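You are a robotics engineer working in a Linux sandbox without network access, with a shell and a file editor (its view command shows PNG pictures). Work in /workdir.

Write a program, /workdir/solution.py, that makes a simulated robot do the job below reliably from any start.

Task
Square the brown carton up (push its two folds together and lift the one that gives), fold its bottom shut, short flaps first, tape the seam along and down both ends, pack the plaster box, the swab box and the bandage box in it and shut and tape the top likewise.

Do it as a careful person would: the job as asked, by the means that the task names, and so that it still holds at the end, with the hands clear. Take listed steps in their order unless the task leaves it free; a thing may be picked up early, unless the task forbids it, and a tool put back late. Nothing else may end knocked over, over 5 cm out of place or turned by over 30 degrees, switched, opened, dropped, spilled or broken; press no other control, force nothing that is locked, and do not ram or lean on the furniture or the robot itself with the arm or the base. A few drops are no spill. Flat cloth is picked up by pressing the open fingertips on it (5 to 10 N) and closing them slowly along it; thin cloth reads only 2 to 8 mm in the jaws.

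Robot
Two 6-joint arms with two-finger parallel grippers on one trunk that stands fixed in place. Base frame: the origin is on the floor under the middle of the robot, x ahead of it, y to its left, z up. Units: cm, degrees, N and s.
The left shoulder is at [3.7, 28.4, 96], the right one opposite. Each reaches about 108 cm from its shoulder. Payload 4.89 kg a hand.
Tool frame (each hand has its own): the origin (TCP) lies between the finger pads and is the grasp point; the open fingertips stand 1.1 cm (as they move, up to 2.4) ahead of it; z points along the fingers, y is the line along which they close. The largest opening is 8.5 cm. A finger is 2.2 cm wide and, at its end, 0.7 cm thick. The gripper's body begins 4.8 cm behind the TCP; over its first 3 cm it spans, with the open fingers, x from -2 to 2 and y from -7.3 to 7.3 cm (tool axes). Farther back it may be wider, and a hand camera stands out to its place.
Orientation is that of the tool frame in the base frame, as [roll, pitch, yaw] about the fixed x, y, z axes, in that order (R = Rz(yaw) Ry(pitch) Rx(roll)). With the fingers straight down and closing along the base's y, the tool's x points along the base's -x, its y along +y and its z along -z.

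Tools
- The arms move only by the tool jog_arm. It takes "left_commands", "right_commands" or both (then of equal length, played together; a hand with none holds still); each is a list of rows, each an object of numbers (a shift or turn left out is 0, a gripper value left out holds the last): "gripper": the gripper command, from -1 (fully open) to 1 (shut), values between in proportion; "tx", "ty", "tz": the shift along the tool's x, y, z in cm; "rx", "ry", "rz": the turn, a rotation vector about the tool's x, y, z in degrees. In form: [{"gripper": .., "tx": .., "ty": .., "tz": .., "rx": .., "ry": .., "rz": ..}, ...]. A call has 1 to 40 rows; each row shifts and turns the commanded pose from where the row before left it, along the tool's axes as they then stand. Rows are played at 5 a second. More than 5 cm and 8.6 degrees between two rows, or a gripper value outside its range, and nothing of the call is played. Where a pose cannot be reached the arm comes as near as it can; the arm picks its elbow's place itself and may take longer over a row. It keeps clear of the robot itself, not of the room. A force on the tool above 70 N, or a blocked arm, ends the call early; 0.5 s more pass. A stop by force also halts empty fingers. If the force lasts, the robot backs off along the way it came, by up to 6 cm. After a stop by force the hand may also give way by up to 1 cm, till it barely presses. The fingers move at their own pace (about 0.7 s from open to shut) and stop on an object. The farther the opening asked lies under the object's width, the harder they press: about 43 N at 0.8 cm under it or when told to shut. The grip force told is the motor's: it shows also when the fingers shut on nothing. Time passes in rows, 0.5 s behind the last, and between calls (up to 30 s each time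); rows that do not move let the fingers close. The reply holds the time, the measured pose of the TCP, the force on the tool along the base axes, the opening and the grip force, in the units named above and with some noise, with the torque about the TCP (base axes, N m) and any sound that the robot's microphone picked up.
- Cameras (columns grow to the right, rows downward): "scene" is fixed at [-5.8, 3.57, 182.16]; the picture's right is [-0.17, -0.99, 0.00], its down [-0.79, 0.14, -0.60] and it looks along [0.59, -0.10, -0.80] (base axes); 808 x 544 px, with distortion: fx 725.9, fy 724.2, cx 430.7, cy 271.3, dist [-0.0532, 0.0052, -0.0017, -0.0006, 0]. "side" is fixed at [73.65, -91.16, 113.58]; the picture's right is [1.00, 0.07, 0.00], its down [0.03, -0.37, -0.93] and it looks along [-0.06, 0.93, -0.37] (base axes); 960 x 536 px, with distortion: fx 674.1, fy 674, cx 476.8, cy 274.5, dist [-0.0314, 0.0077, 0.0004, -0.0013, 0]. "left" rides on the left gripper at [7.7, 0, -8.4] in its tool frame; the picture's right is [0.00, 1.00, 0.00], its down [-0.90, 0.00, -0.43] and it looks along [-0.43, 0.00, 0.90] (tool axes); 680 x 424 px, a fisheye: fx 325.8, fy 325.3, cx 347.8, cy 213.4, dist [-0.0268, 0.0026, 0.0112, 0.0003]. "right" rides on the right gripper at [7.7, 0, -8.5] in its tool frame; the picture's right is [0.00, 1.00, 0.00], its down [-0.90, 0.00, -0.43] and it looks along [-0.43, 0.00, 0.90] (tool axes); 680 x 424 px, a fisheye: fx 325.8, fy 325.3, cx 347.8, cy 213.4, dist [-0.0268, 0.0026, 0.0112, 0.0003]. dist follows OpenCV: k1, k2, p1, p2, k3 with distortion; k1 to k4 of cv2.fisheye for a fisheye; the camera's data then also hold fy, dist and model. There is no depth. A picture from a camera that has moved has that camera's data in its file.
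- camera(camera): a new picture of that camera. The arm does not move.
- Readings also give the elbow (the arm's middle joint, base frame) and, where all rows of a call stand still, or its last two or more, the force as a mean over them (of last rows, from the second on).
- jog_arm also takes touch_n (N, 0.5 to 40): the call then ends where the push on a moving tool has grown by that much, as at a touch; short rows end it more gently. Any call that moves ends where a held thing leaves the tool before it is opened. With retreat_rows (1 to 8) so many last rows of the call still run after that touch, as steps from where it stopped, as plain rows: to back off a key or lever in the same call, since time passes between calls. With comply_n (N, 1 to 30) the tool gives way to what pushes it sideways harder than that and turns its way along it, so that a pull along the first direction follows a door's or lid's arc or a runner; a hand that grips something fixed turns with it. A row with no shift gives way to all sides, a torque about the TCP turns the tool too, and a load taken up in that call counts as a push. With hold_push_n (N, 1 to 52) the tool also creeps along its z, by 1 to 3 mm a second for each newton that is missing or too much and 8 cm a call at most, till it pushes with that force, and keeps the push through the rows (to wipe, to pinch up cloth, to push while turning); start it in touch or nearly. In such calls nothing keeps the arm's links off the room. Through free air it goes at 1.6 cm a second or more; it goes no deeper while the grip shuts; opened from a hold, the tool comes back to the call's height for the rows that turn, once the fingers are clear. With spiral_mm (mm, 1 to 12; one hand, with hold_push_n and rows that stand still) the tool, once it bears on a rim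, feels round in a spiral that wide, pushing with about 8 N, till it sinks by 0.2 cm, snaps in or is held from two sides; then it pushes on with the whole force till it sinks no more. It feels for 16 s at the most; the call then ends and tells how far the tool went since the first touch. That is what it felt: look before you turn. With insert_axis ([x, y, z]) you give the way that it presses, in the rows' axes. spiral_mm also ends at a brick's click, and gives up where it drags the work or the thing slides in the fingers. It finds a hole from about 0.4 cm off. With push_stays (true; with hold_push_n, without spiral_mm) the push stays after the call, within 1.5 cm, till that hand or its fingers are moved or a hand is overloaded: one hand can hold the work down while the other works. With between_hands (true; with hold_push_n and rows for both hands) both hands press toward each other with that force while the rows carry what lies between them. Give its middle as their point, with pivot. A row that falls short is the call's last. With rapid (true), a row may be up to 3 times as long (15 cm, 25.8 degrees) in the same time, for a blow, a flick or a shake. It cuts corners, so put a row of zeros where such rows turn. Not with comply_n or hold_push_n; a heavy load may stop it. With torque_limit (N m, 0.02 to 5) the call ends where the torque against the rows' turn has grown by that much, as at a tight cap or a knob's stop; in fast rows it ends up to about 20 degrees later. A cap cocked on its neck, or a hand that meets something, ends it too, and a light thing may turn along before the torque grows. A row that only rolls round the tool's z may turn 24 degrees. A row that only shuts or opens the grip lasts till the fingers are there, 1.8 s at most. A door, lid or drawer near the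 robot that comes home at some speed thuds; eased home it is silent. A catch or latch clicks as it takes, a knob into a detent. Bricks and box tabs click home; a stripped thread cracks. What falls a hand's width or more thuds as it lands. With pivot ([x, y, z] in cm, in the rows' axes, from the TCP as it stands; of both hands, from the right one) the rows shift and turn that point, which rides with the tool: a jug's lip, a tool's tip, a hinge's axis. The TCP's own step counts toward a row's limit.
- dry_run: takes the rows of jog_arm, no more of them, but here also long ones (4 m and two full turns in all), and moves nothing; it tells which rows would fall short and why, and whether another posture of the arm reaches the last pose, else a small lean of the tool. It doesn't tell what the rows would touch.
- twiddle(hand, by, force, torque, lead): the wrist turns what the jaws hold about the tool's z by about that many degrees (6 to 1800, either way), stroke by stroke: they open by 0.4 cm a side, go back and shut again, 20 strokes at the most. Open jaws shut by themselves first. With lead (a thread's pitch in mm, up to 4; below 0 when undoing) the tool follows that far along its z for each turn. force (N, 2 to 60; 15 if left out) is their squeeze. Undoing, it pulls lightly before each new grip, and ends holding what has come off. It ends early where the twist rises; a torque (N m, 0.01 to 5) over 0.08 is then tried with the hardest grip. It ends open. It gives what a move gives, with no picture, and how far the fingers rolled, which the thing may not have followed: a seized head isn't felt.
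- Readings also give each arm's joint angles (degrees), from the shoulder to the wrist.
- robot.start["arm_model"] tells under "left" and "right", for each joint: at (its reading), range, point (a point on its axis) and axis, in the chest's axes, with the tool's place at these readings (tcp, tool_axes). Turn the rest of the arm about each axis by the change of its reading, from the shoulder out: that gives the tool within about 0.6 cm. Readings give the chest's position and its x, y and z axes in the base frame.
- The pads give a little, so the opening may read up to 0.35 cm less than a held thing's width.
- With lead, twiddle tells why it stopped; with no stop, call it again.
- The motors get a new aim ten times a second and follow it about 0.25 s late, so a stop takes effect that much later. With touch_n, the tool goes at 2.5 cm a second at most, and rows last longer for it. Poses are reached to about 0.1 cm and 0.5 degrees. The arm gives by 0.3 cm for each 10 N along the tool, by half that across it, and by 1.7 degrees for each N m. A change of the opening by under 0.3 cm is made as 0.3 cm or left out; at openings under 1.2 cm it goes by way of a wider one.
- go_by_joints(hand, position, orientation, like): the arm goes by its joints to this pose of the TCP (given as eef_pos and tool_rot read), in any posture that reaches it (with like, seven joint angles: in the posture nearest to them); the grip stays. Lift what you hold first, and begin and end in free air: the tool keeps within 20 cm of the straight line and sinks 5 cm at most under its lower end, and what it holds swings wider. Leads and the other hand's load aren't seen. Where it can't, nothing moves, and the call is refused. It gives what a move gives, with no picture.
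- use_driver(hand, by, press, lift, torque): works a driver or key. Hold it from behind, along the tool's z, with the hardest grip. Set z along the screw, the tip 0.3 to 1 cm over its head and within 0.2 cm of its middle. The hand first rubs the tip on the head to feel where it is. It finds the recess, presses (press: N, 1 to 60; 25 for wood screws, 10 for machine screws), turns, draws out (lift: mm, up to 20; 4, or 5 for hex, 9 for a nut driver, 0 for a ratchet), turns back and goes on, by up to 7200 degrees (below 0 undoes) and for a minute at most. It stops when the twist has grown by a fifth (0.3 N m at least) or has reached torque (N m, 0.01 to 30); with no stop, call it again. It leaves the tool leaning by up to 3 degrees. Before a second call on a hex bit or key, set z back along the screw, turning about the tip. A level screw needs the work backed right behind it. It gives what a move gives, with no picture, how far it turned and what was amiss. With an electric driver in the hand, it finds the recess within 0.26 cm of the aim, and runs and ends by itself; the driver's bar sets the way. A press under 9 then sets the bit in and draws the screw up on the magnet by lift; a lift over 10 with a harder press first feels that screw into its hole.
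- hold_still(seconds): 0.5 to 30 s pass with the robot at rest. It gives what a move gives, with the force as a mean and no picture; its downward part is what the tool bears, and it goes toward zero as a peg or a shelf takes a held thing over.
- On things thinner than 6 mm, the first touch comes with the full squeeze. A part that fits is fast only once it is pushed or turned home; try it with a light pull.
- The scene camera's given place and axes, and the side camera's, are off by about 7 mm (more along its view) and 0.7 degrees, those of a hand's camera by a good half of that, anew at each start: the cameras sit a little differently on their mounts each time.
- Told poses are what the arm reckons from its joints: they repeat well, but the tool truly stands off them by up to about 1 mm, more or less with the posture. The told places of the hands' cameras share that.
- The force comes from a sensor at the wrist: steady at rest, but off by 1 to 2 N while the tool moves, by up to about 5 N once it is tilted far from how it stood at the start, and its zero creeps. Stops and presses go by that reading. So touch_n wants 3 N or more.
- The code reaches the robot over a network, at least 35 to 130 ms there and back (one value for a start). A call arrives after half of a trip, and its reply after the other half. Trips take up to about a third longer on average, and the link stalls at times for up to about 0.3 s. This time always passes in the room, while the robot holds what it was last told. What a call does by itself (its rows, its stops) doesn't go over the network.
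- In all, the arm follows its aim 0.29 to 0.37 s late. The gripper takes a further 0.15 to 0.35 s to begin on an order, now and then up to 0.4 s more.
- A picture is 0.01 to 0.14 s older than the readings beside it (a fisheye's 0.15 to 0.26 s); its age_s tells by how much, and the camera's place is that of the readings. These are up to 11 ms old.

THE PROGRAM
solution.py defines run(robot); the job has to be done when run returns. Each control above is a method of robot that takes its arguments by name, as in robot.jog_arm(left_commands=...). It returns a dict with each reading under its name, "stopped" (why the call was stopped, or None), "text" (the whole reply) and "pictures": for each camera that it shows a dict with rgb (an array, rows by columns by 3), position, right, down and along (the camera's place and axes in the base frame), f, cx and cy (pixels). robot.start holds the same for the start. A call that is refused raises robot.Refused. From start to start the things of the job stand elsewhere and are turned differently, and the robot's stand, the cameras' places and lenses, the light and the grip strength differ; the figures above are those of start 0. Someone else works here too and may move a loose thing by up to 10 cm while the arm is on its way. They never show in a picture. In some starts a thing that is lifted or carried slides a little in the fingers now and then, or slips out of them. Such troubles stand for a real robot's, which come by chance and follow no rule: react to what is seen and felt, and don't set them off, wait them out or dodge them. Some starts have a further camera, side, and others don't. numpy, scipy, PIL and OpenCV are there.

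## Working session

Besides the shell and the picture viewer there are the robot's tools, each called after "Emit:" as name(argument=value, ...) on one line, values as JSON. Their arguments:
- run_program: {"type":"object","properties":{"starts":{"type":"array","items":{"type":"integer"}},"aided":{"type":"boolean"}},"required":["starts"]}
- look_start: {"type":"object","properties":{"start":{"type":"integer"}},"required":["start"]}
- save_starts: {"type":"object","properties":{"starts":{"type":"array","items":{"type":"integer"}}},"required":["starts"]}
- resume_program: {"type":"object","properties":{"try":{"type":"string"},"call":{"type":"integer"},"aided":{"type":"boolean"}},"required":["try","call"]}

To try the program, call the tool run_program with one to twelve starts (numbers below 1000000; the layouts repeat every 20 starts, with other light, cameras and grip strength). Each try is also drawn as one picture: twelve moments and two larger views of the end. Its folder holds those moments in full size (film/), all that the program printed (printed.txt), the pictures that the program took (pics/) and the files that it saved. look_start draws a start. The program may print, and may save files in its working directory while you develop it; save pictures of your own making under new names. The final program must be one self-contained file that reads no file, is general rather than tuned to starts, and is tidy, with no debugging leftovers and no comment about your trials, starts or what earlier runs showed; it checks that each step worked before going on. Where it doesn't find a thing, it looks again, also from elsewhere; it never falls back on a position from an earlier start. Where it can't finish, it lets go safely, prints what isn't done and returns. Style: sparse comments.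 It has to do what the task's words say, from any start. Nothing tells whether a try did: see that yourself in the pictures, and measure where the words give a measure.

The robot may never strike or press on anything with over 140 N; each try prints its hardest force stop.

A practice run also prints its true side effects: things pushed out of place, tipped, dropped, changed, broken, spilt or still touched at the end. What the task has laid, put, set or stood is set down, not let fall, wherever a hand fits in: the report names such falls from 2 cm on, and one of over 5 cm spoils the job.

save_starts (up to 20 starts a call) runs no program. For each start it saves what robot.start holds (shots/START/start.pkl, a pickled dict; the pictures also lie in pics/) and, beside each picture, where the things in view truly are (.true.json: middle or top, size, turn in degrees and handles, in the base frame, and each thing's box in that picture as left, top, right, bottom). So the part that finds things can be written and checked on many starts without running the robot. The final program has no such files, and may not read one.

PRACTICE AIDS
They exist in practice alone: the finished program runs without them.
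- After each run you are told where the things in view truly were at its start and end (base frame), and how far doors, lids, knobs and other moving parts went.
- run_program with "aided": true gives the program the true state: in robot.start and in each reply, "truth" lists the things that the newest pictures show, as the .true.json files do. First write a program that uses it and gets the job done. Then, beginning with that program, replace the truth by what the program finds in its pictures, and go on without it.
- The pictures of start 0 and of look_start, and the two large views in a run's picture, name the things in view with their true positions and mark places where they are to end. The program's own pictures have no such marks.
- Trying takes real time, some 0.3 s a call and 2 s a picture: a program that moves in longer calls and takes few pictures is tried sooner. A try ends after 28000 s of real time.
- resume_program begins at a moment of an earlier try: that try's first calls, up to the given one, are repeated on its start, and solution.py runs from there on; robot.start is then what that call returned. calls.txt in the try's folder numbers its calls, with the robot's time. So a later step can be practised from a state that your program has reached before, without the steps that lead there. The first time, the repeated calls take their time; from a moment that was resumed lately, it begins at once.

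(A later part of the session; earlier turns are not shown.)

```bash
cd /workdir && cat runs/056_start243/log.txt | head -150
```

```text
bend 150 174 [(172, 'he shoulder)', 39), (152, "robot's body", 29), (174, 'he shoulder)', 40), (152, "robot's body", 29), (172, 'he shoulder)', 39), (174, 'he shoulder)', 40)]
bend 150 6 ['-', '-', '-', '-', '-', '-']
bend 195 174 [(172, 'he shoulder)', 39), (154, "robot's body", 30), (172, 'he shoulder)', 39), (154, "robot's body", 30), (172, 'he shoulder)', 39), (172, 'he shoulder)', 39)]
bend 195 6 ['-', '-', '-', '-', '-', '-']
pan 18 136 192 146 (array([ 80.,  18., 136., 192., 146., 165.]), "robot's body", 32) [ -1.  -2. 107.]
pan 18 136 192 120 (array([ 82.,  18., 136., 192., 120., 165.]), "robot's body", 33) [ -2.  -2. 107.]
pan 18 136 192 90 (array([ 85.,  18., 136., 192.,  90., 165.]), "robot's body", 34) [ -4.  -3. 107.]
pan 30 136 204 146 (array([ 80.,  30., 136., 204., 146., 165.]), "robot's body", 32) [ -0.  -2. 101.]
pan 0 136 174 146 (array([ 95.,   0., 136., 174., 146., 165.]), "robot's body", 38) [-10.  -8. 116.]
pan 18 120 176 146 (array([ 40.,  18., 120., 176., 146., 165.]), 'he other arm', 16) [ 34.  -1. 113.]
pan 18 145 200 146 - 
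```

```bash
cd /workdir && cat src/core.py && cat src/t7.py && cat mk.sh
```

```text
"""Squares a flat carton up, shuts and tapes its bottom, packs three boxes and shuts and tapes its top."""
import itertools
import re
from functools import partial

import cv2
import numpy as np
from numpy.linalg import inv, norm
from scipy.spatial.transform import Rotation

X, Y, Z = np.eye(3)
HANDS = ('left', 'right')
SIGN = {'left': -1, 'right': 1}


class Failed(Exception):
    """A step did not work."""


class NoWay(Failed):
    """The arms cannot get at something."""


# ---------------------------------------------------------------- geometry

def sin(a):
    return np.sin(np.radians(a))


def cos(a):
    return np.cos(np.radians(a))


def unit(v):
    return np.asarray(v, float) / norm(v)


def wrap(a, period=360):
    return (a + period / 2) % period - period / 2


def shift(*v):
    T = np.eye(4)
    T[:3, 3] = v[0] if len(v) == 1 else v
    return T


def spin(axis, angle=1.0):
    T = np.eye(4)
    T[:3, :3] = Rotation.from_rotvec(np.asarray(axis, float) * angle, degrees=True).as_matrix()
    return T


def turn_of(T):
    return Rotation.from_matrix(T[:3, :3]).as_rotvec(degrees=True)


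def apply(T, points):
    return np.asarray(points, float) @ T[:3, :3].T + T[:3, 3]


def flat(x, y, z, yaw):
    return shift(x, y, z) @ spin(Z, yaw)


def yaw_of(T):
    return np.degrees(np.arctan2(T[1, 0], T[0, 0]))


def tool(along, camera_side, at, point=(0, 0, 0)):
    """The hand's pose with its fingers `along` and its own `point` lying `at`."""
    z = unit(along)
    y = unit(np.cross(z, camera_side))
    T = np.eye(4)
    T[:3, :3] = np.column_stack([np.cross(y, z), y, z])
    T[:3, 3] = np.asarray(at, float) - T[:3, :3] @ point
    return T


def between(A, B, t):
    T = A @ spin(turn_of(inv(A) @ B), t)
    T[:3, 3] = A[:3, 3] + t * (B[:3, 3] - A[:3, 3])
    return T


def leaning(x, y=0):
    """The way of fingers that point down from a hand leaning by these angles toward x and y."""
    return -unit([np.tan(np.radians(x)), np.tan(np.radians(y)), 1])


def press(along, camera_side, points, at, normal):
    """The hand's pose with the foremost of its `points` lying `at` a face with this normal."""
    R = tool(along, camera_side, (0, 0, 0))
    points = apply(R, points)
    depth = points @ normal
    weights = np.exp((depth.min() - depth) / 0.3)
    point = weights @ points / weights.sum()
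    return shift(at - point + normal * (point @ normal - depth.min())) @ R


def fingertips(gap, sides=(-1, 1)):
    return [(x, s * (gap / 2 + y), tip(gap)) for x in (-1.1, 1.1) for y in (0, 0.7) for s in sides]


def knuckles(gap):
    return [(0, s * y, z, r) for s in (-1, 1)
            for y, z, r in ((1.3 + gap / 2, tip(gap) - 5, 2), (4.6 + gap / 10, -5.8 - 0.28 * gap, 1.7))]


def tip(gap):
    """How far the fingertips stand ahead of the TCP at this opening."""
    return np.sqrt(5.72 ** 2 - (gap / 2 - 0.55) ** 2) - 3.26


def block(T, size, poses=slice(None)):
    """Something to keep clear of, at all the poses of a path or at some."""
    return inv(T), np.asarray(size, float) / 2, poses


def clearance(centres, radii, blocks):
    """For each pose, the least distance of its balls from the blocks."""
    least = np.full(len(centres), 50.0)
    for T, half, poses in blocks:
        d = np.abs(apply(T, centres[poses])) - half
        d = norm(np.maximum(d, 0), axis=-1) + np.minimum(d.max(-1), 0)
        least[poses] = np.minimum(least[poses], (d - radii).min(1))
    return least


# ---------------------------------------------------------------- arms

UPPER, FORE, SIDE, WRIST, HAND = 42.5, 39.2, 13.4, 10.0, 24.2
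SHOULDER = {h: np.array([6.0, -42.0 * s, 96.0]) for h, s in SIGN.items()}
BEAM = block(shift(0, 0, 40), (32, 112, 80))
PALM = np.array([(0, 0, -14, 4), (8, 0, -10.2, 2.8), (-3.8, 0, -10.5, 2.3), (0, 0, -8, 3),
                 (0, 5.4, -8, 2), (0, -5.4, -8, 2)])
FINGERS = np.array([(0, y, z, r) for y in (-3.5, 0, 3.5) for z, r in ((0.5, 1.8), (-3.5, 2.4))])


class Posture:
    """An arm at each of some poses: joint angles, balls that enclose it, and its ease (1 good, 0 at a limit)."""

    def __init__(self, hand, poses, extra=()):
        poses = np.asarray(poses)
        s, x, z = SIGN[hand], poses[:, :3, 0], poses[:, :3, 2]
        wrist = poses[:, :3, 3] - HAND * z - SHOULDER[hand]
        radius = np.maximum(norm(wrist[:, :2], axis=1), SIDE + 0.1)
        pan = np.arctan2(wrist[:, 1], wrist[:, 0]) - s * np.arcsin(SIDE / radius)
        out = np.stack([np.cos(pan), np.sin(pan), 0 * pan], 1)
        across = np.cross(Z, out)
        bend = np.arccos(np.clip(s * (z * across).sum(1), -1, 1))
        pitch = np.arctan2(-(z * out).sum(1), -z[:, 2])
        link = np.cos(pitch)[:, None] * out - np.sin(pitch)[:, None] * Z
        end = wrist - WRIST * link - s * SIDE * across
        length = norm(end, axis=1)
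        elbow = np.arccos(np.clip((length ** 2 - UPPER ** 2 - FORE ** 2) / (2 * UPPER * FORE), -1, 1))
        lift = (np.arctan2((end * out).sum(1), end[:, 2])
                - np.arctan2(FORE * np.sin(elbow), UPPER + FORE * np.cos(elbow)))
        roll = s * np.arctan2((np.cross(-link, x) * z).sum(1), -(link * x).sum(1))
        q = np.degrees(np.stack([pan, lift, elbow, lift + elbow - pitch, bend, np.unwrap(roll)], 1))
        self.q = q
        tightest = 159 - np.maximum(q[:, 1] - 25, 0) / 8
        self.slack = UPPER + FORE - 0.3 - length
        self.ease = np.min([self.slack / 3, (radius - 22) / 8, (tightest - q[:, 2]) / 4,
                            (268 - q[:, 3]) / 15, (q[:, 3] + 10) / 20, (80 - np.abs(q[:, 4] - 90)) / 15,
                            (174 - np.abs(q[:, 5])) / 10], 0)
        joint = UPPER * (np.sin(lift)[:, None] * out + np.cos(lift)[:, None] * Z)
        balls = [(s * 13.8 * across + joint * t, 6) for t in np.linspace(0.2, 1, 6)]
        balls += [(joint + (end - joint) * t, 5.8 - 1.3 * t) for t in np.linspace(0, 1, 8)]
        balls += [(end + s * SIDE * across * t, 4.6) for t in (0.5, 1)]
        balls += [(wrist + link * t, 4.6) for t in (-12.5, -5)] + [(wrist + z * t, 4.6) for t in (-2.5, 0, 5)]
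        own = np.vstack([PALM, *extra])
        self.centres = np.concatenate([np.stack([c for c, _ in balls], 1) + SHOULDER[hand],
                                       np.einsum('nij,kj->nki', poses[:, :3, :3], own[:, :3]) + poses[:, None, :3, 3]], 1)
        self.radii = np.concatenate([[r for _, r in balls], own[:, 3]])

    def room(self, blocks):
        return clearance(self.centres, self.radii, blocks)

    def apart(self, other):
        """The gap to the other arm, less the berth that the robot gives its upper arms."""
        mine, theirs = (p.radii + 3 * (np.arange(len(p.radii)) < 6) for p in (self, other))
        return (norm(self.centres[:, :, None] - other.centres[:, None], axis=-1) - mine[:, None] - theirs).min((1, 2))

    def merit(self, blocks):
        return min(1.0, self.ease.min(), self.room(blocks).min() / 3)


def inward(hand, T):
    """The level way from a place toward the hand's shoulder."""
    return unit((SHOULDER[hand] - T[:3, 3]) * (1, 1, 0))


def choose(options, blocks, extra=None, keep=12):
    """Of each hand's options (cost, poses, note) those that go best together; gives the merit and the notes."""
    ranked = []
    for hand, some in options.items():
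        rated = []
        for cost, poses, note in some:
            posture = Posture(hand, poses, (extra or {}).get(hand, ()))
            rated.append((1 if note is None else posture.merit(blocks), cost, posture, note))
        ranked.append(sorted(rated, key=lambda r: r[1] - r[0])[:keep])
    best = None
    for picks in itertools.product(*ranked):
        merit, cost = min(p[0] for p in picks), sum(p[1] for p in picks)
        if best and merit - cost <= best[0]:
            continue
        if len(picks) == 2:
            merit = min(merit, (picks[0][2].apart(picks[1][2]).min() - 1) / 4)
        if not best or merit - cost > best[0]:
            best = merit - cost, merit, {h: p[3] for h, p in zip(options, picks)}
    return best[1:]


def swing(hand, A, B, n, before=(), after=()):
    """Poses from A to B, between those before and after, that roll the wrist the way its joint allows."""
    axis = np.cross(A[:3, 2], B[:3, 2])
    tilt = axis / max(norm(axis), 1e-9) * np.degrees(np.arctan2(norm(axis), A[:3, 2] @ B[:3, 2]))
    roll = turn_of(inv(spin(tilt) @ A) @ B)[2]
    times = np.linspace(0, 1, n + 1)

    def path(by):
        poses = np.array([spin(tilt, t) @ A @ spin(Z, by * t) for t in times])
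        poses[:, :3, 3] = A[:3, 3] + times[:, None] * (B[:3, 3] - A[:3, 3])
        return [*before, *poses, *after]

    poses = path(roll)
    last = Posture(hand, poses).q[-1, 5]
    if abs(last) > 180:
        poses = path(roll - 360 * np.sign(last) * SIGN[hand])
    return poses[1:]


class Arms:
    def __init__(self, robot):
        self.robot = robot
        self.last = dict(robot.start)
        self.aim = {h: self.pose(h) for h in HANDS}
        self.load = {h: () for h in HANDS}
        self.holding = set()
        self.heard = []

    def pose(self, hand):
        T = shift(self.last[hand + '_eef_pos'])
        T[:3, :3] = Rotation.from_euler('xyz', self.last[hand + '_tool_rot'], degrees=True).as_matrix()
        return T

    def force(self, hand):
        return np.array(self.last[hand + '_ft_force'], float)

    def gap(self, hand):
        return self.last[hand + '_finger_gap']

    def settle(self, *hands):
        for h in hands or HANDS:
            self.aim[h] = self.pose(h)

    def move(self, paths, step=3.0, turn=7.0, gap=None, rest=0, **options):
        """Takes the hands through their poses together; gives the reason if the move was cut short."""
        paths = {h: [self.aim[h], *np.reshape(p, (-1, 4, 4))] for h, p in paths.items()}
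        rows = {h: [] for h in paths}
        for k in range(1, max(map(len, paths.values()))):
            legs = {h: (p[min(k - 1, len(p) - 1)], p[min(k, len(p) - 1)]) for h, p in paths.items()}
            n = max(max(norm(B[:3, 3] - A[:3, 3]) / step, norm(turn_of(inv(A) @ B)) / turn) for A, B in legs.values())
            n = max(1, int(np.ceil(n - 1e-6)))
            for h, (A, B) in legs.items():
                rows[h] += [between(A, B, i / n) for i in range(1, n + 1)]
        for h in rows:
            rows[h] += [rows[h][-1]] * rest
        for first in range(0, max(map(len, rows.values())), 40):
            commands = {}
            for h in rows:
                commands[h + '_commands'] = []
                for T in rows[h][first:first + 40]:
                    D, self.aim[h] = inv(self.aim[h]) @ T, T
                    row = dict(zip(('tx', 'ty', 'tz', 'rx', 'ry', 'rz'), map(float, [*D[:3, 3], *turn_of(D)])))
                    if gap is not None:
                        row['gripper'] = float(np.clip(1 - (gap[h] if isinstance(gap, dict) else gap) / 4.25, -1, 1))
                    commands[h + '_commands'].append(row)
            reply = self.robot.jog_arm(**commands, **options)
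            self.last.update(reply)
            self.heard += re.findall(r'\w+', ''.join(re.findall(r'heard: (.*)', reply['text'])))
            trouble = reply['stopped'] or ('out of reach' if 'out of reach' in reply['text'] else None)
            if trouble:
                self.settle(*rows)
                if 'left the tool' in trouble and not any(h + ' hand' in trouble for h in self.holding):
                    row = first + int(re.search(r'row (\d+)', trouble).group(1)) - 1
                    return self.move({h: r[row:] or r[-1:] for h, r in rows.items()}, step, turn, gap, **options)
                return trouble
        return None

    def go(self, paths, **how):
        trouble = self.move(paths, **how)
        if trouble:
            raise Failed(trouble)

    def bear(self, hand, force):
        """Presses straight down, and keeps doing so while the other hand works."""
        down = -self.aim[hand][2, :3]
        self.go({hand: self.aim[hand]}, rest=5, hold_push_n=force, insert_axis=down.tolist(), push_stays=True)
        self.settle(hand)

    def grip(self, gap, *hands):
        self.move({h: self.aim[h] for h in hands}, gap=gap, rest=4)

    def take(self, gap, *hands):
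        self.grip(gap, *hands)
        self.holding |= set(hands)

    def release(self, gap, *hands):
        self.holding -= set(hands)
        self.load.update({h: () for h in hands})
        self.grip(gap, *hands)

    def back_off(self, by, *hands, **how):
        self.settle(*hands)
        self.go({h: self.aim[h] @ shift(0, 0, -by) for h in hands}, **how)

    def route(self, start, goals, blocks):
        """The hands' paths through free air, by way of places high enough to clear the blocks and each other."""
        ends = {h: (start[h], goals.get(h, start[h])) for h in HANDS}
        best = None
        ways = [(*way, 0, 0) for way in ((0, 0), (6, 0), (12, 0), (12, 8), (20, 8), (20, 16), (30, 12), (30, 24),
                                         (6, -6), (12, -10), (20, -8), (20, -16), (30, -14))]
        for rise, draw, bow, side in ways + list(itertools.product((6, 12, 20), (0,), (5, 10), range(0, 360, 45))):
            paths = {}
            for h, (A, B) in ends.items():
                if h not in goals:
                    paths[h] = [A] * 18
                    continue
                top = max(A[2, 3], B[2, 3], min(A[2, 3], B[2, 3]) + rise) if rise else 0
                over = [shift(draw * inward(h, T) + Z * max(0, top - T[2, 3])) @ T for T in (A, B)]
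                paths[h] = swing(h, *over, 12, [between(A, over[0], t) for t in (0, 0.3, 0.6)],
                                 [between(over[1], B, t) for t in (0.4, 0.7, 1)])
                paths[h] = [shift(bow * sin(180 * k / 17) * spin(Z, side)[:3, 0]) @ T for k, T in enumerate(paths[h])]
            postures = {h: Posture(h, [ends[h][0], *paths[h]], (FINGERS, *self.load[h])) for h in HANDS}
            measures = [(postures['left'].apart(postures['right']) - 1) / 4]
            for h in goals:
                measures += [postures[h].ease, postures[h].room(blocks) / 3]
            worst = min(m.min() - min(1, m[0], m[-1]) for m in measures) - (rise + abs(draw) + bow) / 300
            if not best or worst > best[0]:
                best = worst, {h: paths[h] for h in goals}
            if best[0] > -0.1:
                break
        return best

    def travel(self, goals, blocks, gap=None, tries=3):
        self.settle(*goals)
        worst, paths = self.route(self.aim, goals, blocks)
        stages = [paths]
        if len(goals) == 2 and worst < -0.3:
            for order in (HANDS, HANDS[::-1]):
                a = self.route(self.aim, {order[0]: goals[order[0]]}, blocks)
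                b = self.route({**self.aim, order[0]: goals[order[0]]}, {order[1]: goals[order[1]]}, blocks)
                if min(a[0], b[0]) > worst:
                    worst, stages = min(a[0], b[0]), [a[1], b[1]]
        note('route', round(worst, 2)) if worst < -0.25 else None
        for paths in stages:
            moved = [k for k in range(18) if any(
                not np.allclose(p[k], p[k - 1] if k else self.aim[h], atol=1e-3) for h, p in paths.items())]
            trouble = self.move({h: [p[k] for k in moved or [0]] for h, p in paths.items()},
                                step=4 if worst > -0.9 else 1, turn=8.3 if worst > -0.9 else 3, gap=gap, rest=1)
            if trouble == 'out of reach' and tries:
                note('short', self.last['text'][:200])
                return self.travel(goals, blocks, gap, tries - 1)
            if trouble:
                raise Failed(trouble)


def fk(hand, q):
    s = SIGN[hand]; pan, lift, elbow, q3, bend, roll = q
    out = np.array([cos(pan), sin(pan), 0]); across = np.cross(Z, out); pitch = lift + elbow - q3
    link = cos(pitch) * out - sin(pitch) * Z
    end = UPPER * (sin(lift) * out + cos(lift) * Z) + FORE * (sin(lift + elbow) * out + cos(lift + elbow) * Z)
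    z = s * cos(bend) * across + sin(bend) * (-sin(pitch) * out - cos(pitch) * Z)
    x = spin(z, s * roll)[:3, :3] @ -link
    return tool(z, x, SHOULDER[hand] + end + WRIST * link + s * SIDE * across + HAND * z)


def run(robot):
    job = DEV['job'] = Job(robot); arms = job.arms
    q0 = Posture('right', [arms.pose('right')]).q[0]
    def dry(a, b, n=28):
        qs = [*np.linspace(q0, a, 13)[1:], *np.linspace(a, b, n + 1)[1:]]
        rows, A = [], arms.pose('right')
        for q in qs:
            T = fk('right', q); D, A = inv(A) @ T, T
            rows.append(dict(zip(('tx', 'ty', 'tz', 'rx', 'ry', 'rz'), map(float, [*D[:3, 3], *turn_of(D)]))))
        try:
            text = robot.dry_run(right_commands=rows)['text']
        except robot.Refused as e:
            return 'R' + str(e)[:30]
        m = re.search(r'\(row (\d+): ([^;]*)', text)
        return '-' if not m else (qs[int(m.group(1)) - 1].round(), m.group(2)[-12:], int(m.group(1)))
    for q3 in (150, 195):
        for end in (174, 6):
            r = [dry([-10, 10, 120, q3, 90 + 28 * np.sign(end - 90), roll], [-10, 10, 120, q3, end, roll]) for roll in (-165, -90, 0, 90, 130, 165)]
            note('bend', q3, end, [x if isinstance(x, str) else (int(x[0][4]), x[1], x[2]) for x in r])
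    for lift, elbow, q3, bend in ((18, 136, 192, 146), (18, 136, 192, 120), (18, 136, 192, 90), (30, 136, 204, 146), (0, 136, 174, 146), (18, 120, 176, 146), (18, 145, 200, 146)):
        r = dry([30, lift, elbow, q3, bend, 165], [100, lift, elbow, q3, bend, 165])
        note('pan', lift, elbow, q3, bend, r, '' if isinstance(r, str) else (fk('right', r[0]) @ shift(0, 0, -HAND))[:3, 3].round())
#!/bin/bash
cd /workdir; cat $(for n in "$@"; do echo src/$n.py; done) > solution.py
```

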